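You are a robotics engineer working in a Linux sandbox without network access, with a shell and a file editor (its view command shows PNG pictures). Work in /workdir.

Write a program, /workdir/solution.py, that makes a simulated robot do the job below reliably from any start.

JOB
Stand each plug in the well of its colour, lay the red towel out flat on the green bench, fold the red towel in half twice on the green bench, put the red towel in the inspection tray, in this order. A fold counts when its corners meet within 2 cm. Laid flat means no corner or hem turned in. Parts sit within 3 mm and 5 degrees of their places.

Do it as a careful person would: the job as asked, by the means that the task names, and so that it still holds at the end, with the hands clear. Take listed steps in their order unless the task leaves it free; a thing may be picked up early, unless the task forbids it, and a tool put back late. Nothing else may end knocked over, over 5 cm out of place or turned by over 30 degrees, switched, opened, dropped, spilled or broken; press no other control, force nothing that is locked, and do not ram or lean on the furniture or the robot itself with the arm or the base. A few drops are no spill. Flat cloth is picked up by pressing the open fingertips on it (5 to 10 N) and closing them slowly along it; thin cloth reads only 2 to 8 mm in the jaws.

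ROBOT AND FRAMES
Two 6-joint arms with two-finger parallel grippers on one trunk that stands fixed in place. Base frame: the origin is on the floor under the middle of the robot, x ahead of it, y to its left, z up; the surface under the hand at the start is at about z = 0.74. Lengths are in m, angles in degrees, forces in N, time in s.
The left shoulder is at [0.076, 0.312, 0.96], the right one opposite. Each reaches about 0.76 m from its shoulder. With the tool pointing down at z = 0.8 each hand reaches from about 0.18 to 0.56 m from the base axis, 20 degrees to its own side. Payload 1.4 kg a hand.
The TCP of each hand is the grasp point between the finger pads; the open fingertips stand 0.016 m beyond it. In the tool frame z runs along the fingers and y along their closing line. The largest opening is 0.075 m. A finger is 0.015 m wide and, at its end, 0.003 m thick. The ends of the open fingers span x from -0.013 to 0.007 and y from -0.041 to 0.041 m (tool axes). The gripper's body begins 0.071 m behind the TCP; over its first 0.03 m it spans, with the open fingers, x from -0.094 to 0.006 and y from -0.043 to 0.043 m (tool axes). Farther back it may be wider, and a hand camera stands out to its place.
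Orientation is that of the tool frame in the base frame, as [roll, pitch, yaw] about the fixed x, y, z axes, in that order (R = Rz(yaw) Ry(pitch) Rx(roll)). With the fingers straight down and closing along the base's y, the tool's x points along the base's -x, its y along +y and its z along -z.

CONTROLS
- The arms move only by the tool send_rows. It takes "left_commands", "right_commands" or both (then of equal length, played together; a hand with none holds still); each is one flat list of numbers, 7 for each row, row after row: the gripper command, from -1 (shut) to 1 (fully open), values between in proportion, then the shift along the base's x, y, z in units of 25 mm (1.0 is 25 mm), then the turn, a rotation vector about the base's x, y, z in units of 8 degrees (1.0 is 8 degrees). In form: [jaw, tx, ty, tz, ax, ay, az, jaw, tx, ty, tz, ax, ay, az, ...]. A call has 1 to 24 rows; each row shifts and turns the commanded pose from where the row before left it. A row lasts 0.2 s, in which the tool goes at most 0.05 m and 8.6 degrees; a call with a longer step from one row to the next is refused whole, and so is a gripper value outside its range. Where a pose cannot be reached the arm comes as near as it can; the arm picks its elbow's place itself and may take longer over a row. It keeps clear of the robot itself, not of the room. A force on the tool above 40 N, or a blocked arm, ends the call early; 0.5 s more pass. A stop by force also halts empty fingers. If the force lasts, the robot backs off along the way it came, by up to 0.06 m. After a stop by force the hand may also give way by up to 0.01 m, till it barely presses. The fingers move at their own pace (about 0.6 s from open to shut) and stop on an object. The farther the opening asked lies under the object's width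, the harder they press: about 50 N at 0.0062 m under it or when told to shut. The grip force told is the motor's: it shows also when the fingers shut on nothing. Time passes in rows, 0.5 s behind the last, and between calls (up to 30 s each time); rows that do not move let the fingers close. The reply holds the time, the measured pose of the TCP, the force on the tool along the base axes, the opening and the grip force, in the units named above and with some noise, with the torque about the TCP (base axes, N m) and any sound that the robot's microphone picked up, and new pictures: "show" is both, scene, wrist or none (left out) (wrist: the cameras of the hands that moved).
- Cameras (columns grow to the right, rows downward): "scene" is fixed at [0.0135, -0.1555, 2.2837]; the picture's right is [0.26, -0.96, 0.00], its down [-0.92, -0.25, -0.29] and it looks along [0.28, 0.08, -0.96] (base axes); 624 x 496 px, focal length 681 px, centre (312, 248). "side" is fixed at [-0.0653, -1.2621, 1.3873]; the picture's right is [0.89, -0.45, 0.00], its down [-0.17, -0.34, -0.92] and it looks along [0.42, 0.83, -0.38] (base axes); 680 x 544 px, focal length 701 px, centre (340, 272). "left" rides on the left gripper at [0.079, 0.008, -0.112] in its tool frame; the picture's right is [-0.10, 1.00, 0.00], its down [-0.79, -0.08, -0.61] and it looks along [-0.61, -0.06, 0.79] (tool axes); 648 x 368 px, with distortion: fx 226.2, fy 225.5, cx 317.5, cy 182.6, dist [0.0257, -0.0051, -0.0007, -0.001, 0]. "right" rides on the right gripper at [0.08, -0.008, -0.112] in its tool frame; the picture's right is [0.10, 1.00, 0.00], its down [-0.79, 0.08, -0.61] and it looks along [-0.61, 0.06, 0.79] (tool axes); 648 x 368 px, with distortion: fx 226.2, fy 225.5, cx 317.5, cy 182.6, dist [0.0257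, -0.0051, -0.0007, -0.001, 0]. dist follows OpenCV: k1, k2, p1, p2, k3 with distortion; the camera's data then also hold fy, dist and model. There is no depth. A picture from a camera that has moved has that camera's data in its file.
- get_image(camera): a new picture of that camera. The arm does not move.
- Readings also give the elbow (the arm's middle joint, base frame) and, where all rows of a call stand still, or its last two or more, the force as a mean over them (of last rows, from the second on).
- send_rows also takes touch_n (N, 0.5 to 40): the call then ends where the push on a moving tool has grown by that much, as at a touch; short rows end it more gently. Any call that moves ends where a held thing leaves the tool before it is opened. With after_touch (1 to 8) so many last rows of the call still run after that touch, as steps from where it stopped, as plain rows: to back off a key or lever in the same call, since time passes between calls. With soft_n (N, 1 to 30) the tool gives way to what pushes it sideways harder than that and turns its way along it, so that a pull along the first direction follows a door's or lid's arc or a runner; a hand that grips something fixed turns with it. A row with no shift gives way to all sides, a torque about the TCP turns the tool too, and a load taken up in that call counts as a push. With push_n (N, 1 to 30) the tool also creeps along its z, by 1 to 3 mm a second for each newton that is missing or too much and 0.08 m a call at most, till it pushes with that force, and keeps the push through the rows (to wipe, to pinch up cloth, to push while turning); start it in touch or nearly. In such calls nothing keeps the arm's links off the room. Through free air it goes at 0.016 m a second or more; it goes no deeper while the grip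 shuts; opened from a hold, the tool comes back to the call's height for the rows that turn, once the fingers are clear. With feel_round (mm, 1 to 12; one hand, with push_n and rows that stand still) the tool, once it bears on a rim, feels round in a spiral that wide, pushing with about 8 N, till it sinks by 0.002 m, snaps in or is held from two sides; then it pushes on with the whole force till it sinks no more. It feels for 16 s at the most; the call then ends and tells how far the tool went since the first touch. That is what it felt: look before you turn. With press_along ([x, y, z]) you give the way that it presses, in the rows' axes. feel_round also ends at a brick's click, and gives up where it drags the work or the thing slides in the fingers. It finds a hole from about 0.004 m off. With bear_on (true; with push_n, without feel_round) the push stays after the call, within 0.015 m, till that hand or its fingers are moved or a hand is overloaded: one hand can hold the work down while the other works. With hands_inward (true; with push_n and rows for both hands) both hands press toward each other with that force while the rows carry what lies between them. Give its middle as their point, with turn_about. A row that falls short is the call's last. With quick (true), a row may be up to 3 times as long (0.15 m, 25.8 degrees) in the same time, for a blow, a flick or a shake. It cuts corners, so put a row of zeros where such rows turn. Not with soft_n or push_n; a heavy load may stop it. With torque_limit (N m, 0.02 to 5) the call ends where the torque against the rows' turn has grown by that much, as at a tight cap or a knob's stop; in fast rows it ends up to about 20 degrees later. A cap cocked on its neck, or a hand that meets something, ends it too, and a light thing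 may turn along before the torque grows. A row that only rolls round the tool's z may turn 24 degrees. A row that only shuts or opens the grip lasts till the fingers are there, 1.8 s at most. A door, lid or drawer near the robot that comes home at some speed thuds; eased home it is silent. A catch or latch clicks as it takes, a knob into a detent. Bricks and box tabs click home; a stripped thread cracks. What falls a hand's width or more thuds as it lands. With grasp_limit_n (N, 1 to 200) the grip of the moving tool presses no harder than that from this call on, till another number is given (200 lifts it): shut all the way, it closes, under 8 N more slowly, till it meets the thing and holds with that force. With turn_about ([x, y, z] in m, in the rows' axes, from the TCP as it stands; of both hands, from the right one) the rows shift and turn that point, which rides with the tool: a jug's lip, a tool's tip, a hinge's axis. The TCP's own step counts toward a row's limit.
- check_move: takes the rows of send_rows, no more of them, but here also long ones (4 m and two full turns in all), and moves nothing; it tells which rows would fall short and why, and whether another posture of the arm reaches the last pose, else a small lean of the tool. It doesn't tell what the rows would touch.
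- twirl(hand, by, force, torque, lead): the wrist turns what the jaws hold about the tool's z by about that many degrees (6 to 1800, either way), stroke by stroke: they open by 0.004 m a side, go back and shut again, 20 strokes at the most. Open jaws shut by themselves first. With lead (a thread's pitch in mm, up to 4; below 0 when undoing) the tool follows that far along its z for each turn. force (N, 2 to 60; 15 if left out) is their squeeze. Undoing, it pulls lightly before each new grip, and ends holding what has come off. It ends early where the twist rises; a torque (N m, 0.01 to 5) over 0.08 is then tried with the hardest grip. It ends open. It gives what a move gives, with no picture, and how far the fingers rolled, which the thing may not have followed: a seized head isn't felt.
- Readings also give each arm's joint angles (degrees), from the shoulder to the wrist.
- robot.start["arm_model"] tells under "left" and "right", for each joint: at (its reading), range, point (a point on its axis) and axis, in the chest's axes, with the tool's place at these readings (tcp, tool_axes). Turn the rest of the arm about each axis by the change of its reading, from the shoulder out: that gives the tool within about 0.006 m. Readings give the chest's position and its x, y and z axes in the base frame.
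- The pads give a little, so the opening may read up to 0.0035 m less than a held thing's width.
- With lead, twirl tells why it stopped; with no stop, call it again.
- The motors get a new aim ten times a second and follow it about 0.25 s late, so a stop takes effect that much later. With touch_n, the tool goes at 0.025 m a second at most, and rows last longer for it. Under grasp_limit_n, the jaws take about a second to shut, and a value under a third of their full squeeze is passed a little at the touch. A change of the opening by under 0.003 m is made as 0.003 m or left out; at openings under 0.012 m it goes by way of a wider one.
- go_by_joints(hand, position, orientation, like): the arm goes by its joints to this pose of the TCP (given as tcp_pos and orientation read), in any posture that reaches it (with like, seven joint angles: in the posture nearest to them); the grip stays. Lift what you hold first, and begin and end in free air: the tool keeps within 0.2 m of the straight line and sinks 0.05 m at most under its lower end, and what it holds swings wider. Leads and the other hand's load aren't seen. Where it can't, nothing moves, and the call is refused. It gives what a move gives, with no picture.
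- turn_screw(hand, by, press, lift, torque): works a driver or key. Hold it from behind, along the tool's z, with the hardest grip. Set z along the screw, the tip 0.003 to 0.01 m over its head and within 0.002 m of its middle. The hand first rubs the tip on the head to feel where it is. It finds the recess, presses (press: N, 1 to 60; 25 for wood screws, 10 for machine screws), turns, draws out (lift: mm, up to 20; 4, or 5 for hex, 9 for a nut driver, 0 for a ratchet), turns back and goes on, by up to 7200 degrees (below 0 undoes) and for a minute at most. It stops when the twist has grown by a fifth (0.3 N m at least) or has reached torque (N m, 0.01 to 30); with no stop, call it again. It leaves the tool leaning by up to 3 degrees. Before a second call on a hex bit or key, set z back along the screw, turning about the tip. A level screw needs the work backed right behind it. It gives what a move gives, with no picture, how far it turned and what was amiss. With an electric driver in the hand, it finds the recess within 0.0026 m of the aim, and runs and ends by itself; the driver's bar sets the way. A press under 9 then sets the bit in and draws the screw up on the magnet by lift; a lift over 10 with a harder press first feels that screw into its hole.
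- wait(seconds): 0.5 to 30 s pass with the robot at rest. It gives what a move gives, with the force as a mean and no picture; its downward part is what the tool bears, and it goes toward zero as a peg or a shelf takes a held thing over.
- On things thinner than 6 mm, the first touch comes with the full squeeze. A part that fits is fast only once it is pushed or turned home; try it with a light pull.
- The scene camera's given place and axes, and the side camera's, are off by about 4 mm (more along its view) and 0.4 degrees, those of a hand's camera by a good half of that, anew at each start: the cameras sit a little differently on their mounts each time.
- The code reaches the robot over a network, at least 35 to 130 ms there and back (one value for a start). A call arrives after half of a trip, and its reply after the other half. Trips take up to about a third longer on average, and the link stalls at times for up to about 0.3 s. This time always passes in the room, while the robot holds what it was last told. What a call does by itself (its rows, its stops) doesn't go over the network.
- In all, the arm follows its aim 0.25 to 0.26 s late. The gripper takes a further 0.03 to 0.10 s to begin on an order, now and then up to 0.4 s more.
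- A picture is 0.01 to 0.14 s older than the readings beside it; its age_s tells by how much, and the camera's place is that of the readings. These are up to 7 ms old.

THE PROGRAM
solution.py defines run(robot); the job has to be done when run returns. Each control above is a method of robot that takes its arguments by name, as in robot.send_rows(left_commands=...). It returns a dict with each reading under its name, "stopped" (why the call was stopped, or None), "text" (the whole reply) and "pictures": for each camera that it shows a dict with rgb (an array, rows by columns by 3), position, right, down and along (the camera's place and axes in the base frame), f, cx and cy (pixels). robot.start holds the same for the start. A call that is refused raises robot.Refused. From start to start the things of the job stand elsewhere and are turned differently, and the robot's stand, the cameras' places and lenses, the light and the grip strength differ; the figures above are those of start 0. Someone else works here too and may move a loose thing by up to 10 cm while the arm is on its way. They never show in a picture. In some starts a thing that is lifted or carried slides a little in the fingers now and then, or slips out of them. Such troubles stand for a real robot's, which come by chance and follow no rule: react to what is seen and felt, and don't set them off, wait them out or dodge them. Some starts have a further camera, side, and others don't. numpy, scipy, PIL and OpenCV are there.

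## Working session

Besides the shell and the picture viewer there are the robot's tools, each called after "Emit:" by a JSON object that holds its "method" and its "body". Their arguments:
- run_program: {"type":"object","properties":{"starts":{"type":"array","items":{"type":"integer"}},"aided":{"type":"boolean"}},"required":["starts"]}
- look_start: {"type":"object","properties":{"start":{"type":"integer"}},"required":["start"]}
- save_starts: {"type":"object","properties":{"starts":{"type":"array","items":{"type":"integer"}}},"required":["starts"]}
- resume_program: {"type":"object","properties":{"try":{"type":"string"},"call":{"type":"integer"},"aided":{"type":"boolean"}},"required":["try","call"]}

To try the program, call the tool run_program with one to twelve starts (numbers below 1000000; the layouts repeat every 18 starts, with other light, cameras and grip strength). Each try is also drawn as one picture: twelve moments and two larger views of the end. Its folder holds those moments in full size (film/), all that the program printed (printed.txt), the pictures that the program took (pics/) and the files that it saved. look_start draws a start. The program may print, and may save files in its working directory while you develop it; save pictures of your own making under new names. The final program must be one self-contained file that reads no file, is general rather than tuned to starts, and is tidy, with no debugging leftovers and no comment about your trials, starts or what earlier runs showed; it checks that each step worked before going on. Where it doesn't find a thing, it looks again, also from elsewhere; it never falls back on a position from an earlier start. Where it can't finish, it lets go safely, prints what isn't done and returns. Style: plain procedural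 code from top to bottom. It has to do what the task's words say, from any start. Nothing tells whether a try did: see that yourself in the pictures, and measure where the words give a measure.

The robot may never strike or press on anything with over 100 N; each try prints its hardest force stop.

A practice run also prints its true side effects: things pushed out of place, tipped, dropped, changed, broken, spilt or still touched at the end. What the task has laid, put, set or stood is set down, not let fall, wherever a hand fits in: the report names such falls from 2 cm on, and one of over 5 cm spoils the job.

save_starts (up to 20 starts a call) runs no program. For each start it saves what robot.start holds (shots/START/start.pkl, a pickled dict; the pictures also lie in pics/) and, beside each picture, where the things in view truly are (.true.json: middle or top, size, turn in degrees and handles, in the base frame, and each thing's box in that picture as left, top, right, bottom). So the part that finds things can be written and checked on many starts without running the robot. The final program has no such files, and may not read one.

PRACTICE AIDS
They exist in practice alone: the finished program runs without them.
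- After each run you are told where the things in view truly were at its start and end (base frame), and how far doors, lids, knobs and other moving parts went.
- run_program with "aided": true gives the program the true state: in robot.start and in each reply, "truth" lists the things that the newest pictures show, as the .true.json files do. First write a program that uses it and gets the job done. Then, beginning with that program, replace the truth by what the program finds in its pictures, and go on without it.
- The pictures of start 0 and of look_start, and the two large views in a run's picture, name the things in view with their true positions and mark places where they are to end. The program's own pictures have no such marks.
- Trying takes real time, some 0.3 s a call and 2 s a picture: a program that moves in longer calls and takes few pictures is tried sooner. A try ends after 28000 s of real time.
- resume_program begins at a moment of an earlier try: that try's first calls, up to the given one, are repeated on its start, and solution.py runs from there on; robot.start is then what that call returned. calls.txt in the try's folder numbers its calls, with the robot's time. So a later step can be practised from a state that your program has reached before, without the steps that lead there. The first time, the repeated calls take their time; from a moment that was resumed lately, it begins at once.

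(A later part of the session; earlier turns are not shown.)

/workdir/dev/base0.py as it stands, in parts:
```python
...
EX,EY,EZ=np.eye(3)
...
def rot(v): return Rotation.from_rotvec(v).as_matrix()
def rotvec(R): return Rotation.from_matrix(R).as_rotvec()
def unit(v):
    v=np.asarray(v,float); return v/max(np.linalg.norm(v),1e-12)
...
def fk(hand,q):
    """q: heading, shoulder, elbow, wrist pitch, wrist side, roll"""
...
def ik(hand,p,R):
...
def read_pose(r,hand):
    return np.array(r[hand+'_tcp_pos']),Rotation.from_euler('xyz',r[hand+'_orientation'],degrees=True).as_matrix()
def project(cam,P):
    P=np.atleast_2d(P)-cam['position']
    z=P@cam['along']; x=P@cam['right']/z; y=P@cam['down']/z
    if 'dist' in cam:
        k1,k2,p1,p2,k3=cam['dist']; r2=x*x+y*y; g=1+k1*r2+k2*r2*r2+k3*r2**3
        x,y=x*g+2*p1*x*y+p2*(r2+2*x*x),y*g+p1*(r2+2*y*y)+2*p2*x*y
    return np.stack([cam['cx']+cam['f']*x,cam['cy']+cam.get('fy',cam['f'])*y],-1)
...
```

View /workdir/dev/a.png

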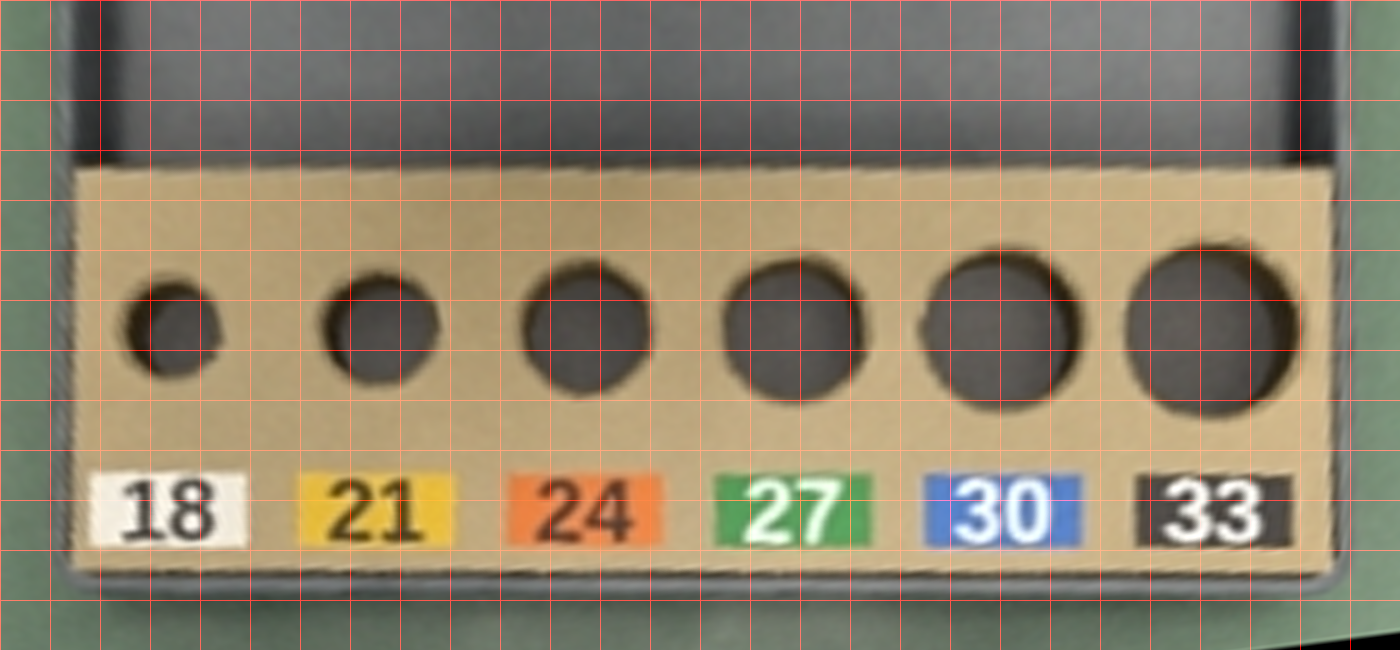

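```bash
cd /workdir/dev && cat > fit0.py << 'EOF'
from base0 import *
from scipy.optimize import least_squares
from scipy.ndimage import map_coordinates
def moved(c,x):
    R=rot(x[3:]); return {**c,'position':c['position']+x[:3],'right':R@c['right'],'down':R@c['down'],'along':R@c['along']}
def chans(c):
    f=cv2.GaussianBlur(c['rgb'].astype(np.float32),(0,0),0.7); s=f.sum(2)+30
    return {'green':(f[...,1]-0.5*(f[...,0]+f[...,2]))/s/0.08,'wood':(f[...,0]-f[...,2])/s/0.14,'lum':s,'rgb':f}
G0=dict(z=0.765,x0=-0.161,x1=-0.082,hw=0.121,wx=-0.113,pitch=0.040,ex=0.001,y0=0.0)
def rect(c,sx,sy,z,step):
    C=np.array([[c[0]-sx,c[1]-sy,z],[c[0]+sx,c[1]-sy,z],[c[0]+sx,c[1]+sy,z],[c[0]-sx,c[1]+sy,z]]); P=[];N=[]
    for i in range(4):
        a,b=C[i],C[(i+1)%4]; n=step if isinstance(step,int) else int(np.linalg.norm(b-a)/step); t=(np.arange(n)+.5)/n*0.94+0.03
        P.append(a+t[:,None]*(b-a)); N.append(np.tile(np.cross(EZ,unit(b-a)),(n,1)))
    return np.concatenate(P),np.concatenate(N)
def model(bc,tc,g):
    Pb,Nb=rect(bc,0.34,0.45,0.74,0.01)
    Pw,Nw=rect([tc[0]+(g['x0']+g['x1'])/2,tc[1]],(g['x1']-g['x0'])/2,g['hw'],g['z'],20)
    a=np.arange(20)/20*2*np.pi; D=np.stack([np.cos(a),np.sin(a),0*a],1)
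    Pc=np.concatenate([np.array([tc[0]+g['wx'],tc[1]+g['y0']+(2.5-k)*g['pitch'],g['z']])+D*((0.018+0.003*k)/2+g['ex']) for k in range(6)]); Nc=np.tile(D,(6,1))
    return np.concatenate([Pb,Pw,Pc]),np.concatenate([Nb,Nw,Nc]),np.r_[np.zeros(len(Pb),int),np.ones(len(Pw),int),2*np.ones(len(Pc),int)]
def search(c,ch,P,N,K,rng,use):
    d=P-c['position']; ok=((d@c['along'])/np.linalg.norm(d,axis=1)>0.45)&np.isin(K,use)
    idx=np.where(ok)[0]; u=project(c,P[idx]); t=project(c,P[idx]+0.001*np.cross(N[idx],EZ))-u; n0=project(c,P[idx]+0.001*N[idx])-u
    n=np.stack([-t[:,1],t[:,0]],1); n/=np.linalg.norm(n,axis=1)[:,None]; n*=np.sign((n*n0).sum(1))[:,None]
    s=np.arange(-rng-3,rng+3.01,0.5); Q=u[:,None]+s[None,:,None]*n[:,None]
    H,W=ch['lum'].shape
    inside=(Q[...,0]>1)&(Q[...,0]<W-2)&(Q[...,1]>1)&(Q[...,1]<H-2)
    smp=lambda im:map_coordinates(im,[Q[...,1],Q[...,0]],order=1,mode='nearest')
    pr=np.where((K[idx]==0)[:,None],smp(ch['green']),smp(ch['wood']))
    lum=smp(ch['lum']); rgb=np.stack([smp(ch['rgb'][...,k]) for k in range(3)],-1)
    st=np.zeros_like(pr); st[:,4:-4]=np.minimum(pr[:,8:],1.2)-np.maximum(pr[:,:-8],0)
    okk=np.zeros_like(inside); okk[:,4:-4]=inside[:,8:]&inside[:,:-8]&((lum[:,:-8]>200)|(K[idx]>0)[:,None]); st[~okk]=0
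    st[:,:6]=0; st[:,-6:]=0
    j=(st-0.002*np.abs(s)).argmax(1); I=np.arange(len(j)); good=st[I,j]>0.4
    gr=np.zeros_like(pr); gr[:,1:-1]=np.linalg.norm(rgb[:,2:]-rgb[:,:-2],axis=-1)
    jj=np.clip(j[:,None]+np.arange(-4,5),0,len(s)-1); w=gr[I[:,None],jj]; w=np.maximum(w-0.5*w.max(1,keepdims=True),0)+1e-9
    off=(w*s[jj]).sum(1)/w.sum(1)
    return idx[good],(u+off[:,None]*n)[good],n[good]
def fit(c,P,N,K,x=None):
    ch=chans(c); x=np.zeros(6) if x is None else x
    for rng,use,fs in [(28,[0,1],4),(16,[0,1],2),(8,[0,1],1),(4,[0,1,2],0.7),(2.5,[0,1,2],0.5)]:
        idx,uv,n=search(moved(c,x),ch,P,N,K,rng,use)
        f=lambda x:np.r_[((project(moved(c,x),P[idx])-uv)*n).sum(1),x[:3]/0.015*fs,x[3:]/0.06*fs]
        s=least_squares(f,x,loss='cauchy',f_scale=fs,x_scale=[.01]*3+[.05]*3); x=s.x
    r=f(x)[:-6]; g=np.abs(r)<1.0
    J=s.jac; cov=np.linalg.inv(J.T@J)*0.5**2*10
    return x,idx[g],uv[g],n[g],cov
if __name__=='__main__':
    out={}
    for st in [0,3,9]:
        log=pickle.load(open(f'../runs/003_start{st}/log.pkl','rb'))
        tr=log[0]['truth']; bc=[t for t in tr if t['name']=='green bench'][0]['top']; tc=[t for t in tr if t['name']=='inspection tray'][1]['centre']
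        P,N,K=model(bc,tc,G0); ims=[]
        for r in log[1:]:
            for h,c in r['pictures'].items():
                if h=='scene': continue
                x,idx,uv,n,cov=fit(c,P,N,K)
                out.setdefault(st,[]).append(dict(h=h,c={k:v for k,v in c.items() if k!='rgb'},x=x,idx=idx,uv=uv,n=n,cov=cov,pose=read_pose(r,h),bc=bc,tc=tc,F=r[h+'_force'],T=r[h+'_torque']))
                if st==0: print(h,(x[:3]*1000).round(1),np.degrees(x[3:]).round(2),np.bincount(K[idx],minlength=3),(np.sqrt(np.diag(cov))[:3]*1000).round(1))
                im=cv2.cvtColor(c['rgb'],cv2.COLOR_RGB2BGR).copy()
                for u in uv: cv2.circle(im,tuple(np.round(u).astype(int).tolist()),1,(255,0,255),-1)
                ims.append(im)
        if st==0:
            sel=[ims[i] for i in [0,1,2,3,4,5,30,31,32]]
            cv2.imwrite('a.png',np.vstack([np.hstack(sel[i:i+3]) for i in (0,3,6)]))
    pickle.dump(out,open('fits.pkl','wb'))
EOF
python3 fit0.py | awk 'NR%2==1'
```

```text
right [-1.9  2.2 -7.9] [-1.38  3.36  1.3 ] [49  0  0] [47.5 45.3 28.5]
right [ 5.1 -2.4  5. ] [0.07 3.72 1.29] [33 55 48] [0.8 0.8 1.1]
right [14.3 -7.9 -8.1] [-2.02  2.54  1.87] [110  17   6] [1.1 0.9 0.9]
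right [ 15.3   5.3 -10.2] [0.5  3.48 1.34] [118  18  21] [1.1 0.8 1. ]
right [17.2  3.6 -5.9] [-3.04  1.27  1.2 ] [46  0  0] [ 9.  11.6 17.6]
right [-1.9  8.4 -6.8] [0.69 3.25 1.35] [64  0  0] [48.1 35.6 55.2]
right [18.1  6.4 -9.8] [-3.56  1.38  1.24] [86  0  0] [ 8.5 35.6 75.9]
right [-33.3 -41.5 -10.2] [ 6.69 -5.16  7.36] [66 18 17] [1.8 1.6 1.7]
right [  3.7  -2.6 -19.7] [-2.31  1.41  0.8 ] [55  0  0] [46.6 49.2 61.7]
right [ 1.3 -4.4 -5.1] [-2.92  2.41  1.44] [74  0  0] [26.7 34.9  2.1]
right [238.5  -6.7 -14.2] [-2.19  2.   -2.1 ] [48  0  0] [25.8 59.4  6.2]
right [-0.  -1.6 -3.7] [-3.86  0.9  -0.38] [21  0  0] [47.4 48.3 51.8]
right [-65.    2.5   4.6] [-2.98  2.59  3.59] [33  0  0] [44.5 48.9  7.3]
right [15.7  0.9 -5.2] [0.62 2.87 1.47] [123  18  20] [1.3 0.9 0.9]
left [ 13.6 -14.5 -16.5] [ 3.   -1.6  -1.01] [64 36  0] [0.9 1.7 1.8]
left [  9.3 -17.6  -5.5] [ 3.55 -0.95 -1.35] [85 33  0] [1.4 3.  1.6]
left [ 9.5 -4.7 -3. ] [ 1.75  0.77 -1.16] [67  0  0] [ 7.9 10.7 11.1]
left [-8.4  3.5 -0.2] [ 5.08  0.83 -0.42] [33  0  0] [62.9 48.1 11.5]
left [-4.5 18.8 12.9] [ 2.52  2.25 -0.45] [27 47  0] [6.6 7.5 3.2]
left [-35.6 -38.3 -19.5] [ 0.35 -2.38  0.51] [59 35  0] [6.1 6.3 3.3]
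left [ 3.4 -7.3 -0.9] [ 2.45  0.77 -0.6 ] [70 29  0] [1.4 2.7 0.9]
left [  5.6 -12.6  -9.3] [ 2.93 -1.44 -0.34] [58 35  0] [1.5 2.  3.1]
left [  7.9 -16.1 -13.8] [ 3.23 -1.09 -1.  ] [67 36  0] [1.5 1.8 1.7]
left [ 11.9 -20.6  -0.6] [ 3.91 -0.44 -1.31] [76 29  0] [1.3 2.9 0.8]
left [  5.7 -19.4 -15.6] [ 2.65 -1.37 -1.05] [71 38  0] [3.3 2.7 3.7]
left [ 10.9 -20.8  -1.7] [ 4.01 -0.61 -1.8 ] [72 22  0] [1.1 3.3 0.6]
left [-4.3 -6.3 -0.3] [ 2.84  0.64 -0.45] [57  0  0] [17.1 23.   6.4]
left [ -0.7  -9.6 -35.9] [ 1.   -3.28 -0.53] [49 41  0] [4.  3.  6.4]
```

```bash
cd /workdir/dev && cat > fit1.py << 'EOF'
from fit0 import *
def torque(hand,q):
    p,R,pts,ax=fk(hand,q)
    ms=[(1.0,(pts[1]+pts[2])/2,1),(0.9,(pts[2]+pts[3])/2,2),(0.4,(pts[3]+pts[4])/2,3),(0.35,pts[4]+0.02*R[:,2],4),(0.6,pts[4]+0.08*R[:,2],5)]
    return np.array([sum(ax[j]@np.cross(c-pts[j],[0,0,-9.81*m]) for m,c,l in ms if l>=j) for j in range(6)])
def predict(o,th):
    q=o['q']; dq=th[:6]+np.r_[0,th[6:10]*o['tau'][1:5],0]
    p,R,_,_=fk(o['h'],q+dq); p0,R0=o['pose']; D=R@R0.T; c=o['c']
    D2=D@rot(R0@th[13:16])
    return {**c,'position':p+D@(c['position']-p0)+R@th[10:13],'right':D2@c['right'],'down':D2@c['down'],'along':D2@c['along']}
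SIG=np.r_[[0.03]*6,0.004,0.004,0.02,0.02,[0.0025]*3,[0.004]*3]
if __name__=='__main__':
    data={}
    for st in [0,3,9]:
        log=pickle.load(open(f'../runs/003_start{st}/log.pkl','rb'))
        tr=log[0]['truth']; bc=[t for t in tr if t['name']=='green bench'][0]['top']; tc=[t for t in tr if t['name']=='inspection tray'][1]['centre']
        for r in log[1:]:
            for h,c in r['pictures'].items():
                if h=='scene': continue
                q=ik(h,*read_pose(r,h))
                data.setdefault((st,h),[]).append(dict(h=h,c=c,ch=chans(c),pose=read_pose(r,h),q=q,tau=torque(h,q),bc=bc,tc=tc,F=r[h+'_force'],T=r[h+'_torque']))
    g=dict(G0); TH={k:np.zeros(16) for k in data}
    for rng,use,fs in [(28,[0,1],4),(14,[0,1],2),(8,[0,1],1.5),(5,[0,1,2],1),(4,[0,1,2],1)]:
        for k,obs in data.items():
            P,N,K=model(obs[0]['bc'],obs[0]['tc'],g)
            for o in obs: o['m']=search(predict(o,TH[k]),o['ch'],P,N,K,rng,use)
            f=lambda th:np.concatenate([((project(predict(o,th),P[o['m'][0]])-o['m'][1])*o['m'][2]).sum(1) for o in obs]+[th/SIG*fs])
            s=least_squares(f,TH[k],loss='cauchy',f_scale=fs,x_scale=SIG,max_nfev=12); TH[k]=th=s.x
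            if rng==4: print(k,np.degrees(th[:6]).round(2),np.degrees(th[6:10]).round(2),(th[10:13]*1000).round(1),np.degrees(th[13:]).round(2),'med',np.median(np.abs(s.fun)).round(2))
    # free poses + geometry
    allo=[(k,o) for k,obs in data.items() for o in obs]
    for it in range(4):
        for k,o in allo:
            P,N,K=model(o['bc'],o['tc'],g); c=predict(o,TH[k]); x=o.get('x',np.zeros(6))
            o['m']=idx,uv,n=search(moved(c,x),o['ch'],P,N,K,4 if it==0 else 2.5,[0,1,2])
            s=least_squares(lambda x:np.r_[((project(moved(c,x),P[idx])-uv)*n).sum(1),x[:3]/0.005*.5,x[3:]/0.015*.5],x,loss='cauchy',f_scale=.5,x_scale=[.01]*3+[.05]*3)
            o['x']=s.x; o['J']=s.jac; o['cam']=moved(c,s.x); o['res']=s.fun[:-6]; o['cov']=np.linalg.inv(s.jac.T@s.jac)*.25*5
        names=list(g); A=[];B=[]
        for k,o in allo:
            idx,uv,n=o['m']
            f=lambda g:((project(o['cam'],model(o['bc'],o['tc'],g)[0][idx])-uv)*n).sum(1)
            r=f(g); w=1/np.sqrt(1+(r/.5)**2)
            Jg=np.stack([(f({**g,nm:g[nm]+1e-4})-r)/1e-4 for nm in names],1)*w[:,None]
            P=model(o['bc'],o['tc'],g)[0][idx]
            Jx=np.stack([(((project(moved(o['cam'],e*1e-4),P)-uv)*n).sum(1)-r)/1e-4 for e in np.eye(6)],1)*w[:,None]
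            Jx=np.vstack([Jx,np.diag([100]*3+[33]*3)]); Jg=np.vstack([Jg,np.zeros((6,len(names)))]); r=np.r_[r*w,np.zeros(6)]
            Pj=np.eye(len(Jx))-Jx@np.linalg.pinv(Jx); A.append(Pj@Jg); B.append(Pj@r)
        d=np.linalg.lstsq(np.vstack(A),-np.concatenate(B),rcond=None)[0]
        g={nm:g[nm]+d[i] for i,nm in enumerate(names)}; print({k:round(float(v),4) for k,v in g.items()},np.median(np.abs(np.concatenate(B))))
    for k,o in allo:
        o.pop('ch'); o['c']={a:b for a,b in o['c'].items() if a!='rgb'}; o['cam'].pop('rgb')
    pickle.dump((data,TH,g),open('fits.pkl','wb'))
    for k,obs in data.items():
        good=[o for o in obs if np.sqrt(np.diag(o['cov'])[:3]).max()<0.0015]
        X=np.array([o['x'] for o in good]); print(k,len(good),(X[:,:3].std(0)*1000).round(1),np.degrees(X[:,3:].std(0)).round(2))
EOF
time python3 fit1.py
```

```text
(0, 'right') [-0.16  1.21 -8.15  5.19 -0.18 -1.29] [ 0.04  1.02  2.2  -4.72] [-6.  -2.6 25.6] [ 0.19 -1.29  0.02] med 1.66
(0, 'left') [-0.58  7.53 -9.39  2.66 -2.41  0.82] [-0.28  0.83 -0.44  0.82] [ 3.9  1.  -3. ] [ 0.64 -0.83  0.02] med 1.28
(3, 'right') [-0.2  -0.76  3.68 -4.31 -1.09 -0.22] [ 0.09 -0.17 -0.01 -0.6 ] [-2.4  1.8 -3.9] [-0.23 -0.59 -0.02] med 0.85
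(3, 'left') [-0.1  -4.85  4.71 -6.55  1.72  1.52] [0.21 0.15 0.63 1.71] [-11.6  -3.7   3.9] [-0.3   0.01  0.02] med 0.92
(9, 'right') [-0.14  1.02  2.07 -2.59 -0.89 -0.03] [ 0.   -0.01  2.03  0.32] [-13.3  -5.6  -6.6] [-0.11  0.11  0.01] med 1.4
(9, 'left') [  0.22   7.63 -11.57   5.22  -0.3    0.24] [-0.29  0.91  0.26  0.6 ] [7.5 4.5 3.2] [ 0.36 -1.03 -0.03] med 1.52
{'z': 0.7642, 'x0': -0.1571, 'x1': -0.0801, 'hw': 0.1195, 'wx': -0.1115, 'pitch': 0.0394, 'ex': -0.0004, 'y0': 0.0009} 0.13261831885472758
{'z': 0.7635, 'x0': -0.1552, 'x1': -0.0791, 'hw': 0.1189, 'wx': -0.1105, 'pitch': 0.0392, 'ex': -0.0007, 'y0': 0.0013} 0.1263011380807377
{'z': 0.7631, 'x0': -0.1536, 'x1': -0.0783, 'hw': 0.118, 'wx': -0.1096, 'pitch': 0.0388, 'ex': -0.0009, 'y0': 0.0014} 0.13236594315732403
{'z': 0.7632, 'x0': -0.1528, 'x1': -0.078, 'hw': 0.117, 'wx': -0.109, 'pitch': 0.0384, 'ex': -0.001, 'y0': 0.0014} 0.1359650435766576
(0, 'right') 5 [3.3 2.4 2.5] [0.48 0.66 0.12]Traceback (most recent call last):
  File "/workdir/dev/fit1.py", line 55, in <module>
    X=np.array([o['x'] for o in good]); print(k,len(good),(X[:,:3].std(0)*1000).round(1),np.degrees(X[:,3:].std(0)).round(2))
                                                           ~^^^^^^
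IndexError: too many indices for array: array is 1-dimensional, but 2 were indexed

real	0m38.297s
user	0m55.139s
sys	0m1.366s
```

```bash
cd /workdir/dev && cat > t3.py << 'EOF'
from fit0 import *
import json
for st in range(18):
    d=pickle.load(open(f'../shots/{st}/start.pkl','rb')); tr=json.load(open(f'../shots/{st}/pics/000_scene.true.json'))['things']
    b=[t for t in tr if t['name']=='green bench'][0]; c=d['pictures']['scene']; ch=chans(c)
    def mod(x):
        P,N=rect([0,0],x[3],x[4],0.74,60); R=rot(EZ*(np.radians(b['yaw']+90)+x[2]))
        return P@R.T+[b['top'][0]+x[0],b['top'][1]+x[1],0],N@R.T
    x=np.array([0,0,0,0.34,0.45])
    for rng,fs in [(16,3),(8,1),(3,.5)]:
        P,N=mod(x); idx,uv,n=search(c,ch,P,N,np.zeros(len(P),int),rng,[0])
        s=least_squares(lambda x:((project(c,mod(x)[0][idx])-uv)*n).sum(1),x,loss='cauchy',f_scale=fs); x=s.x
    print(st,(x*1000).round(1),np.median(np.abs(s.fun)).round(2),len(idx))
EOF
python3 t3.py
```

```text
0 [  4.2  -3.8   4.3 350.2 457.2] 0.27 195
1 [-20.5  -6.1  -1.9 351.1 460.2] 0.18 222
2 [ -2.1   4.2  -5.3 349.1 457.8] 0.17 190
3 [  1.6   6.1   4.  350.9 461.1] 0.1 231
4 [ -3.5  -5.4  -1.3 349.1 458.5] 0.18 195
5 [-3.000e-01 -2.800e+00  6.900e+00  3.501e+02  4.595e+02] 0.11 197
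6 [ 16.    7.2   2.5 343.1 463.7] 0.12 181
7 [  7.9  -5.8   1.1 349.4 459. ] 0.19 200
8 [  4.4  -2.6   4.5 350.5 459.6] 0.2 193
9 [-10.    4.3  -4.9 349.4 459.7] 0.17 188
10 [ -5.7  -1.4   5.4 349.9 459.5] 0.15 192
11 [ -1.    0.6  -5.7 351.1 458.7] 0.18 193
12 [ -7.9   2.4  -1.2 346.8 455.9] 0.18 193
13 [  4.9  -3.7  -1.6 354.5 463.4] 0.16 196
14 [ -9.6   2.4  -5.5 348.8 458. ] 0.19 189
15 [  3.4  -1.4   4.7 349.1 457.1] 0.14 185
16 [  2.2 -12.6  -3.1 351.7 461.9] 0.11 196
17 [  5.4   2.6  -1.1 349.9 459.4] 0.13 194
```

```bash
cd /workdir/dev && sed -i 's/rect(bc,0.34,0.45/rect(bc,0.35,0.46/' fit0.py && time python3 fit1.py
```

```text
(0, 'right') [-0.5   4.09 -4.69  3.92 -0.7  -1.52] [-0.13  0.34  0.19 -1.44] [1.9 2.3 4.4] [ 1.02 -1.3   0.01] med 1.67
(0, 'left') [-0.29  3.24 -1.31  1.13 -2.24  0.7 ] [-0.14 -0.08  0.77  0.2 ] [ 2.9 -1.6 -5.9] [ 0.34 -0.43  0.12] med 0.78
(3, 'right') [-0.39 -1.37  3.21 -2.62 -0.88 -0.31] [ 0.09 -0.35  0.33  0.63] [ 0.2 -2.1 -5. ] [-0.48 -0.3   0.  ] med 0.66
(3, 'left') [-0.45 -4.22  5.73 -6.43  1.64  1.22] [ 0.21 -0.18  0.2   2.51] [-1.9 -2.9 -5.3] [-0.44 -0.14  0.04] med 0.76
(9, 'right') [-0.42  1.31 -0.5   1.54 -0.78 -0.35] [-0.02 -0.18  0.84  1.  ] [-1.8 -1.3 -2.5] [ 0.02 -0.29 -0.01] med 0.69
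(9, 'left') [ 0.01  4.86 -5.82  2.93 -0.8  -0.06] [-0.21  0.49  0.68  0.13] [ 8.3  1.4 -7.5] [ 0.35 -0.48 -0.07] med 1.06
{'z': 0.7657, 'x0': -0.1602, 'x1': -0.0825, 'hw': 0.1204, 'wx': -0.1139, 'pitch': 0.0397, 'ex': -0.0001, 'y0': 0.0011} 0.13429304129274425
{'z': 0.766, 'x0': -0.16, 'x1': -0.0827, 'hw': 0.1202, 'wx': -0.1143, 'pitch': 0.0396, 'ex': -0.0003, 'y0': 0.0014} 0.11931398924866465
{'z': 0.7662, 'x0': -0.1599, 'x1': -0.0828, 'hw': 0.1201, 'wx': -0.1145, 'pitch': 0.0395, 'ex': -0.0004, 'y0': 0.0016} 0.11876246875318093
{'z': 0.7663, 'x0': -0.1599, 'x1': -0.0828, 'hw': 0.12, 'wx': -0.1147, 'pitch': 0.0395, 'ex': -0.0006, 'y0': 0.0016} 0.12099859211375809
(0, 'right') 9 [2.8 4.5 4. ] [0.62 0.57 0.24]
(0, 'left') 4 [2.1 0.8 1.6] [0.24 0.1  0.18]
(3, 'right') 10 [2.  2.1 0.7] [0.22 0.2  0.23]
(3, 'left') 2 [0.4 1.3 1.7] [0.03 0.3  0.18]
(9, 'right') 13 [1.2 2.  2.2] [0.16 0.22 0.2 ]
(9, 'left') 3 [1.1 1.5 0.6] [0.05 0.18 0.1 ]
real	0m34.045s
user	0m48.166s
sys	0m1.225s
```

```bash
cd /workdir/dev && cat > t4.py << 'EOF'
from fit1 import *
np.set_printoptions(suppress=True,linewidth=200,precision=1,floatmode='fixed')
data,TH,g=pickle.load(open('fits.pkl','rb'))
for k,obs in data.items():
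    print(k); prev=None
    for o in obs:
        if np.sqrt(np.diag(o['cov'])[:3]).max()<0.002 and k[1]=='right':
            c,t=o['c'],o['cam']; A=lambda c:np.stack([c['right'],c['down'],c['along']],1)
            D=Rotation.from_matrix(A(t)@A(c).T).as_matrix(); p0,R0=o['pose']
            p=t['position']+D@(p0-c['position']); R=D@R0
            dq=np.degrees(ik(k[1],p,R)-o['q'])
            print('q',np.degrees(o['q']).round().astype(int),'dq',dq,'sum',dq[1:4].sum().round(1),'dp',rot(-EZ*o['q'][0])@(p-p0)*1000,'dir',None if prev is None else np.sign(o['q']-prev).astype(int),'tau',o['tau'][1:5])
        prev=o['q']
EOF
python3 t4.py
```

```text
(0, 'right')
q [ -7  -3 116  58 -10  19] dq [-0.0  2.7 -2.1  3.0  0.0 -1.3] sum 3.5 dp [-2.9 -1.3 -1.5] dir [-1 -1  1 -1 -1 -1] tau [4.2 4.6 0.2 0.1]
q [-13  12 101  51 -10 -38] dq [ 0.5  2.8 -3.2  3.7  0.1 -1.1] sum 3.4 dp [-1.1  1.9 -3.3] dir [-1  1 -1 -1 -1 -1] tau [6.3 4.8 0.4 0.1]
q [ 24  -8 131  41 -14  58] dq [-1.2  2.7 -1.8  2.8  0.4 -3.0] sum 3.8 dp [-4.2 -7.4 -5.5] dir [ 1 -1  1 -1 -1  1] tau [3.6 4.5 0.3 0.1]
q [-11 -21 130  42   6 -45] dq [ 0.6  3.1 -1.9  2.2  0.1 -0.9] sum 3.5 dp [ 0.1  2.0 -5.2] dir [-1 -1  1 -1  1 -1] tau [ 2.6  5.1  0.7 -0.1]
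q [-17  -5 124  35  13 -33] dq [ 1.3  2.7 -2.4  3.4  0.5 -0.4] sum 3.7 dp [-1.3  5.3 -3.6] dir [-1  1 -1 -1  1  1] tau [ 4.2  4.9  0.6 -0.1]
q [-10  33  80  62   1  51] dq [ 0.2  1.3 -1.1  3.1 -0.1 -1.6] sum 3.3 dp [-10.2   0.9  -3.5] dir [ 1 -1  1 -1 -1  1] tau [ 8.4  4.5  0.1 -0.0]
q [-10  -4 130  47  -1  15] dq [ 0.2  2.5 -2.0  2.8 -0.2 -1.4] sum 3.3 dp [-3.6  0.5 -0.5] dir [-1 -1  1  1 -1  1] tau [3.8 4.3 0.2 0.0]
q [-10 -24 138  41  -7   7] dq [ 0.3  3.2 -1.2  1.4  0.2 -1.0] sum 3.3 dp [-2.0 -0.3 -6.4] dir [-1 -1  1 -1 -1 -1] tau [2.1 5.0 0.6 0.1]
q [ -8  -6 120  65  -1 -12] dq [ 0.2  2.5 -2.0  2.5  0.1 -1.2] sum 2.9 dp [-0.9 -0.3  1.3] dir [-1 -1  1 -1  1 -1] tau [3.7 4.4 0.0 0.0]
q [ 38  14 114  47   3  -6] dq [-0.5  3.4 -4.3  4.6  0.7 -2.1] sum 3.7 dp [ 1.2 -6.4  1.7] dir [ 1  1 -1 -1  1  1] tau [ 5.9  4.2  0.1 -0.0]
(0, 'left')
(3, 'right')
q [ -7  -4 115  58 -10  19] dq [-1.2 -1.7  1.1 -1.7 -1.4 -0.8] sum -2.2 dp [ 2.4 -1.9  2.9] dir [-1 -1  1 -1 -1 -1] tau [4.2 4.7 0.2 0.1]
q [-13  12 102  51 -10 -38] dq [-0.8 -1.8  1.5 -1.8 -1.4 -0.5] sum -2.0 dp [ 0.9 -0.8  4.1] dir [-1  1 -1 -1 -1 -1] tau [6.3 4.7 0.4 0.1]
q [ 24  -7 132  40 -14  57] dq [-0.6 -2.1  1.5 -1.7 -0.9 -0.6] sum -2.3 dp [ 0.5 -0.6  3.6] dir [ 1 -1  1 -1 -1  1] tau [3.6 4.5 0.3 0.1]
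q [-11 -22 132  41   7 -45] dq [-0.9 -1.9  0.7 -0.9 -1.8 -0.5] sum -2.1 dp [0.6 0.8 4.1] dir [-1 -1  1 -1  1 -1] tau [ 2.4  5.1  0.7 -0.1]
q [-17  -5 125  35  13 -33] dq [-0.6 -2.1  1.3 -1.5 -1.7 -0.8] sum -2.3 dp [0.6 0.7 3.8] dir [-1  1 -1 -1  1  1] tau [ 4.2  4.9  0.6 -0.1]
q [-10  -4 129  47  -1  16] dq [-1.4 -1.8  1.0 -1.5 -1.7 -1.3] sum -2.2 dp [ 2.8 -1.7  2.5] dir [-1 -1  1  1 -1  1] tau [3.8 4.3 0.2 0.0]
q [ 22   3 124  44  -5 -29] dq [ 0.1 -1.8  1.2 -1.4 -0.8  0.4] sum -2.1 dp [1.5 3.1 2.9] dir [-1 -1  1 -1 -1 -1] tau [4.7 4.3 0.2 0.0]
q [ -9 -23 137  39  -7   8] dq [-1.5 -1.9  0.7 -1.0 -1.7 -0.9] sum -2.2 dp [ 2.3 -2.0  5.1] dir [-1 -1  1 -1 -1 -1] tau [2.2 5.0 0.6 0.1]
q [ -8  -5 120  65  -1 -12] dq [-0.9 -2.3  1.4 -1.8 -1.3 -0.5] sum -2.7 dp [1.5 0.2 0.9] dir [-1 -1  1 -1  1 -1] tau [3.8 4.4 0.0 0.0]
q [ 38  13 114  47   3  -6] dq [ 0.6 -1.7  1.5 -1.6 -0.9  0.7] sum -1.8 dp [0.7 6.1 1.6] dir [ 1  1 -1 -1  1  1] tau [ 5.8  4.2  0.1 -0.0]
(3, 'left')
(9, 'right')
q [  4  -3 115  58 -11  24] dq [-0.8  1.7 -2.2  2.0 -0.8 -1.0] sum 1.6 dp [ 2.1 -2.4  2.8] dir [-1 -1  1  1 -1 -1] tau [4.3 4.6 0.2 0.1]
q [ -6  11 103  50 -11 -35] dq [-0.1  1.4 -2.5  2.6 -0.6 -0.2] sum 1.5 dp [1.0 1.1 2.7] dir [-1  1 -1 -1  1 -1] tau [6.1 4.7 0.4 0.1]
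q [ 33   0 125  40 -13  64] dq [-1.5  1.0 -1.5  2.5 -0.8 -1.8] sum 2.0 dp [-2.0 -6.4  1.4] dir [ 1 -1  1 -1 -1  1] tau [4.5 4.5 0.4 0.1]
q [ -1 -25 132  43   6 -40] dq [ 0.0  1.7 -1.0  0.7 -0.9  0.1] sum 1.3 dp [ 2.1  2.9 -2.3] dir [-1 -1  1 -1  1 -1] tau [ 2.2  5.1  0.7 -0.1]
q [ -8 -10 128  36  13 -29] dq [ 0.2  1.3 -1.7  1.8 -1.0 -0.2] sum 1.5 dp [1.2 3.4 0.2] dir [-1  1 -1 -1  1  1] tau [ 3.7  4.9  0.6 -0.1]
q [-4 31 83 61  0 55] dq [-0.8  1.6 -2.7  2.9 -0.9 -0.7] sum 1.8 dp [-0.4 -3.4  2.1] dir [ 1 -1  1 -1 -1  1] tau [ 8.2  4.5  0.1 -0.0]
q [  1  -4 130  47  -1  20] dq [-1.3  1.0 -1.6  1.6 -1.0 -1.2] sum 1.1 dp [ 1.0 -2.9  3.1] dir [ 1 -1  1  1 -1  1] tau [3.8 4.3 0.2 0.0]
q [  2 -22 137  40  -7  12] dq [-0.9  1.5 -1.6  1.6 -0.8 -0.7] sum 1.5 dp [ 0.7 -1.8  1.7] dir [-1 -1  1 -1 -1 -1] tau [2.2 5.0 0.6 0.1]
q [  5  -6 120  65  -1  -5] dq [-0.7  1.4 -1.8  1.3 -0.8 -0.2] sum 0.9 dp [ 3.2 -0.4  2.9] dir [ 1  1 -1  1  1 -1] tau [3.7 4.4 0.0 0.0]
q [ 45  20 107  48   3  -3] dq [-1.1  1.0 -2.0  2.7 -0.9 -1.1] sum 1.6 dp [-1.0 -4.5  3.2] dir [ 1  1 -1 -1  1  1] tau [ 6.6  4.2  0.1 -0.0]
q [ -3  -8 136  42  -9  -8] dq [-0.3  1.2 -1.7  1.6 -0.6 -0.3] sum 1.1 dp [1.9 0.1 2.9] dir [-1 -1  1 -1 -1 -1] tau [3.3 4.3 0.2 0.1]
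q [ 30   8 123  44   2   3] dq [-1.3  1.2 -1.9  2.0 -0.9 -1.3] sum 1.3 dp [ 1.5 -4.3  2.6] dir [ 1  1 -1  1  1  1] tau [ 5.1  4.1  0.1 -0.0]
q [  2  -1 114  54  14 -13] dq [-0.3  1.4 -2.1  2.0 -1.0 -0.3] sum 1.4 dp [1.4 1.1 1.8] dir [-1 -1 -1  1  1 -1] tau [ 4.6  4.7  0.3 -0.1]
q [  0  29 100  28   9 -54] dq [-0.2  0.3 -1.1  2.3 -0.8 -0.3] sum 1.5 dp [-3.0  0.9  0.3] dir [-1  1 -1 -1  1 -1] tau [ 8.0  4.6  0.5 -0.1]
q [ 39   4 121  47   8 -22] dq [-1.1  1.1 -2.1  2.7 -0.9 -1.1] sum 1.7 dp [-0.9 -3.5  3.7] dir [ 1 -1  1  1 -1  1] tau [ 4.9  4.4  0.2 -0.1]
(9, 'left')
```

```bash
cd /workdir/dev && cat > t4.py << 'EOF'
from fit1 import *
np.set_printoptions(suppress=True,linewidth=200,precision=1,floatmode='fixed')
data,TH,g=pickle.load(open('fits.pkl','rb'))
for k,obs in data.items():
    print(k); prev=None
    for o in obs:
        if np.sqrt(np.diag(o['cov'])[:3]).max()<0.002 and (k[0]!=3 or k[1]=='left'):
            c,t=o['c'],o['cam']; A=lambda c:np.stack([c['right'],c['down'],c['along']],1)
            D=Rotation.from_matrix(A(t)@A(c).T).as_matrix(); p0,R0=o['pose']
            p=t['position']+D@(p0-c['position']); w=np.degrees(rotvec(D))
            print('q',np.degrees(o['q']).round().astype(int),'p',(p0*100).round().astype(int),'dp',(p-p0)*1000,'base',w,'head',rot(-EZ*o['q'][0])@w,'tool',R0.T@w)
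EOF
python3 t4.py
```

```text
(0, 'right')
q [ -7  -3 116  58 -10  19] p [ 31 -29  95] dp [-3.0 -1.0 -1.5] base [0.2 3.2 1.3] head [-0.2  3.2  1.3] tool [ 1.1  3.2 -0.7]
q [-13  12 101  51 -10 -38] p [ 41 -38  93] dp [-0.6  2.1 -3.3] base [0.3 3.2 1.5] head [-0.4  3.2  1.5] tool [-2.1  2.7 -0.9]
q [ 24  -8 131  41 -14  58] p [ 26 -12  91] dp [-0.8 -8.5 -5.5] base [-2.2  2.4  1.6] head [-1.0  3.1  1.6] tool [ 3.2  1.4 -1.0]
q [-11 -21 130  42   6 -45] p [ 31 -40  96] dp [ 0.5  2.0 -5.2] base [0.2 3.6 1.4] head [-0.5  3.6  1.4] tool [-2.5  2.3 -1.8]
q [-17  -5 124  35  13 -33] p [ 34 -45  93] dp [ 0.3  5.5 -3.6] base [0.4 3.8 1.5] head [-0.7  3.8  1.5] tool [-1.8  2.7 -2.5]
q [-10  33  80  62   1  51] p [ 46 -34  90] dp [-9.8  2.7 -3.5] base [0.6 3.3 1.8] head [0.0 3.4 1.8] tool [ 2.5  2.2 -1.9]
q [-10  -4 130  47  -1  15] p [ 28 -33  88] dp [-3.4  1.2 -0.5] base [0.7 3.2 1.6] head [0.1 3.3 1.6] tool [ 0.6  3.3 -1.6]
q [-10 -24 138  41  -7   7] p [ 29 -31  92] dp [-2.1  0.0 -6.4] base [-0.1  3.3  1.1] head [-0.6  3.2  1.1] tool [ 0.5  3.3 -0.9]
q [ -8  -6 120  65  -1 -12] p [ 26 -33  94] dp [-0.9 -0.2  1.3] base [0.3 2.9 1.5] head [-0.1  2.9  1.5] tool [-0.5  2.8 -1.4]
q [ 38  14 114  47   3  -6] p [ 30 -13  87] dp [ 4.8 -4.3  1.7] base [-3.0  2.5  1.5] head [-0.8  3.8  1.5] tool [ 0.3  3.8 -1.8]
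(0, 'left')
q [-59  28  92  49  -7 -33] p [26 -4 87] dp [ 5.4  2.3 -2.2] base [ 2.8 -1.0 -1.1] head [ 2.3  1.9 -1.1] tool [-2.7  0.3  1.7]
q [-41  21 107  47   3 -30] p [29  6 86] dp [2.2 3.4 2.0] base [ 2.6 -0.2 -1.2] head [ 2.1  1.6 -1.2] tool [-2.5  0.5  1.3]
q [-46  42  57  68  13 -38] p [34 -8 95] dp [ 5.7  2.3 -1.6] base [ 3.1 -0.3 -0.8] head [ 2.4  2.0 -0.8] tool [-3.1  0.4  0.8]
q [-26   8 108  52  -1 -13] p [34 16 92] dp [-0.2  1.7  1.7] base [ 2.4  0.7 -0.6] head [ 1.8  1.7 -0.6] tool [-2.0  1.3  1.0]
q [-29  12  98  65  -3  12] p [33 17 95] dp [1.3 3.5 3.2] base [ 2.3  0.7 -0.9] head [ 1.7  1.7 -0.9] tool [-1.2  2.0  1.1]
q [-48  23  90  53   0 -25] p [31  0 92] dp [2.9 4.6 1.4] base [ 2.9 -0.3 -1.0] head [ 2.2  1.9 -1.0] tool [-2.5  0.9  1.5]
q [-26   8 115  46  11 -25] p [30 12 90] dp [0.7 1.7 1.5] base [ 2.6  0.4 -0.5] head [ 2.2  1.5 -0.5] tool [-2.5  0.6  0.6]
q [-37   9 111  50  -1 -32] p [30 10 91] dp [1.4 3.4 1.3] base [ 2.5  0.0 -0.7] head [ 1.9  1.5 -0.7] tool [-2.3  0.3  1.1]
q [-43  29  82  69  -1 -12] p [31  5 92] dp [6.1 2.6 4.4] base [ 3.0  0.1 -1.1] head [ 2.1  2.1 -1.1] tool [-2.5  1.6  1.1]
q [-30  15 105  55   2 -27] p [31 12 90] dp [1.4 2.5 2.2] base [ 2.5  0.2 -0.9] head [ 2.1  1.5 -0.9] tool [-2.5  0.4  1.0]
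(3, 'right')
(3, 'left')
q [-42  21 106  48   3 -31] p [28  5 86] dp [ -1.5 -13.4   1.6] base [-3.5 -2.3 -2.0] head [-1.0 -4.1 -2.0] tool [ 3.1 -2.8  2.1]
q [-26   8 108  52  -1 -13] p [33 16 92] dp [  0.8 -12.1   4.1] base [-2.5 -3.4 -1.9] head [-0.7 -4.1 -1.9] tool [ 2.0 -3.8  1.7]
q [-28  11  99  65  -2  12] p [33 17 95] dp [  1.2 -12.9   1.1] base [-3.0 -3.0 -1.7] head [-1.2 -4.1 -1.7] tool [ 0.5 -4.3  1.4]
q [-48  25  88  54   0 -24] p [32 -1 92] dp [ -2.2 -14.5   3.6] base [-3.3 -2.1 -2.2] head [-0.6 -3.9 -2.2] tool [ 2.6 -3.1  2.0]
q [-27   9 115  46  11 -25] p [31 12 90] dp [  0.7 -10.1   4.4] base [-2.7 -4.0 -1.7] head [-0.6 -4.7 -1.7] tool [ 2.6 -3.6  2.4]
q [-37  10 110  51  -2 -32] p [30 10 91] dp [ -1.9 -12.7   2.6] base [-3.2 -2.9 -1.8] head [-0.8 -4.2 -1.8] tool [ 3.2 -3.0  1.5]
q [-43  28  82  69   0 -13] p [31  6 92] dp [  1.8 -16.2   0.9] base [-3.0 -1.6 -1.6] head [-1.1 -3.2 -1.6] tool [ 1.8 -2.9  1.6]
q [-31  14 107  55   2 -27] p [31 12 90] dp [ -0.4 -11.1   1.1] base [-2.9 -3.4 -1.7] head [-0.8 -4.4 -1.7] tool [ 2.8 -3.5  1.8]
(9, 'right')
q [  4  -3 115  58 -11  24] p [ 32 -23  95] dp [ 2.2 -2.3  2.8] base [0.5 1.4 0.2] head [0.6 1.4 0.2] tool [-0.0  1.5  0.2]
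q [ -6  11 103  50 -11 -35] p [ 41 -33  93] dp [1.1 1.0 2.7] base [0.7 1.4 0.2] head [0.6 1.4 0.2] tool [-1.3  0.8  0.2]
q [ 33   0 125  40 -13  64] p [26 -7 91] dp [ 1.9 -6.4  1.4] base [-0.6  1.5  0.4] head [0.3 1.6 0.4] tool [1.2 1.1 0.1]
q [ -1 -25 132  43   6 -40] p [ 31 -35  96] dp [ 2.2  2.9 -2.3] base [0.9 1.3 0.4] head [0.9 1.3 0.4] tool [-1.6  0.4 -0.1]
q [ -8 -10 128  36  13 -29] p [ 33 -40  93] dp [1.7 3.2 0.2] base [1.0 1.4 0.7] head [0.8 1.5 0.7] tool [-1.6  0.7 -0.6]
q [-4 31 83 61  0 55] p [ 46 -29  90] dp [-0.7 -3.4  2.1] base [ 1.0  1.7 -0.1] head [ 0.9  1.8 -0.1] tool [0.9 1.7 0.2]
q [  1  -4 130  47  -1  20] p [ 28 -28  89] dp [ 1.1 -2.9  3.1] base [0.9 1.1 0.0] head [0.9 1.1 0.0] tool [-0.5  1.3  0.1]
q [  2 -22 137  40  -7  12] p [ 29 -26  92] dp [ 0.7 -1.7  1.7] base [0.5 1.4 0.0] head [0.5 1.4 0.0] tool [-0.2  1.4  0.3]
q [  5  -6 120  65  -1  -5] p [ 26 -28  94] dp [ 3.2 -0.1  2.9] base [ 0.8  0.9 -0.5] head [ 0.8  0.9 -0.5] tool [-0.9  0.8  0.6]
q [ 45  20 107  48   3  -3] p [29 -8 87] dp [ 2.5 -3.9  3.2] base [-0.6  1.8 -0.0] head [ 0.8  1.7 -0.0] tool [-0.9  1.6 -0.0]
q [ -3  -8 136  42  -9  -8] p [ 27 -29  87] dp [1.9 0.0 2.9] base [ 0.6  1.0 -0.0] head [ 0.5  1.1 -0.0] tool [-0.7  1.0  0.3]
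q [ 30   8 123  44   2   3] p [ 29 -17  86] dp [ 3.4 -3.0  2.6] base [0.1 1.5 0.0] head [0.9 1.3 0.0] tool [-0.8  1.3  0.0]
q [  2  -1 114  54  14 -13] p [ 34 -34  95] dp [1.4 1.2 1.8] base [0.9 1.5 0.2] head [0.9 1.4 0.2] tool [-1.2  1.1 -0.3]
q [  0  29 100  28   9 -54] p [ 50 -36  86] dp [-3.0  0.9  0.3] base [0.7 1.5 0.4] head [0.7 1.5 0.4] tool [-1.6  0.3 -0.3]
q [ 39   4 121  47   8 -22] p [ 29 -16  89] dp [ 1.6 -3.3  3.7] base [-0.6  1.9  0.1] head [0.7 1.8 0.1] tool [-1.4  1.4 -0.2]
(9, 'left')
q [-18   4 113  52  -1  -9] p [33 20 92] dp [-5.0  1.6  4.7] base [1.2 2.4 0.0] head [0.3 2.6 0.0] tool [-0.8  2.5  0.1]
q [-51  22 106  28  25  16] p [27 -5 88] dp [ 3.6 16.4 -3.0] base [2.9 1.6 0.1] head [0.6 3.2 0.1] tool [ 0.3  3.0 -1.2]
q [-43  15 102  50   0 -22] p [31  5 92] dp [0.6 9.1 3.3] base [ 2.6  2.1 -0.2] head [ 0.5  3.3 -0.2] tool [-1.7  2.9  0.3]
q [-18   3 121  46  11 -20] p [31 17 90] dp [-2.4  0.8  4.5] base [1.5 2.1 0.1] head [0.8 2.5 0.1] tool [-1.6  2.1 -0.4]
q [-29   4 116  50  -3 -29] p [30 15 91] dp [-1.0  1.2  3.6] base [ 2.1  1.8 -0.1] head [ 0.9  2.6 -0.1] tool [-2.0  1.8  0.4]
q [-36  21  93  66   0  -9] p [31 11 92] dp [-0.7  6.3  6.4] base [2.2 1.8 0.3] head [0.8 2.7 0.3] tool [-1.2  2.6 -0.3]
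q [-22  10 112  54   3 -23] p [31 17 90] dp [-2.5  3.0  5.8] base [1.6 2.1 0.1] head [0.6 2.6 0.1] tool [-1.6  2.1 -0.2]
```

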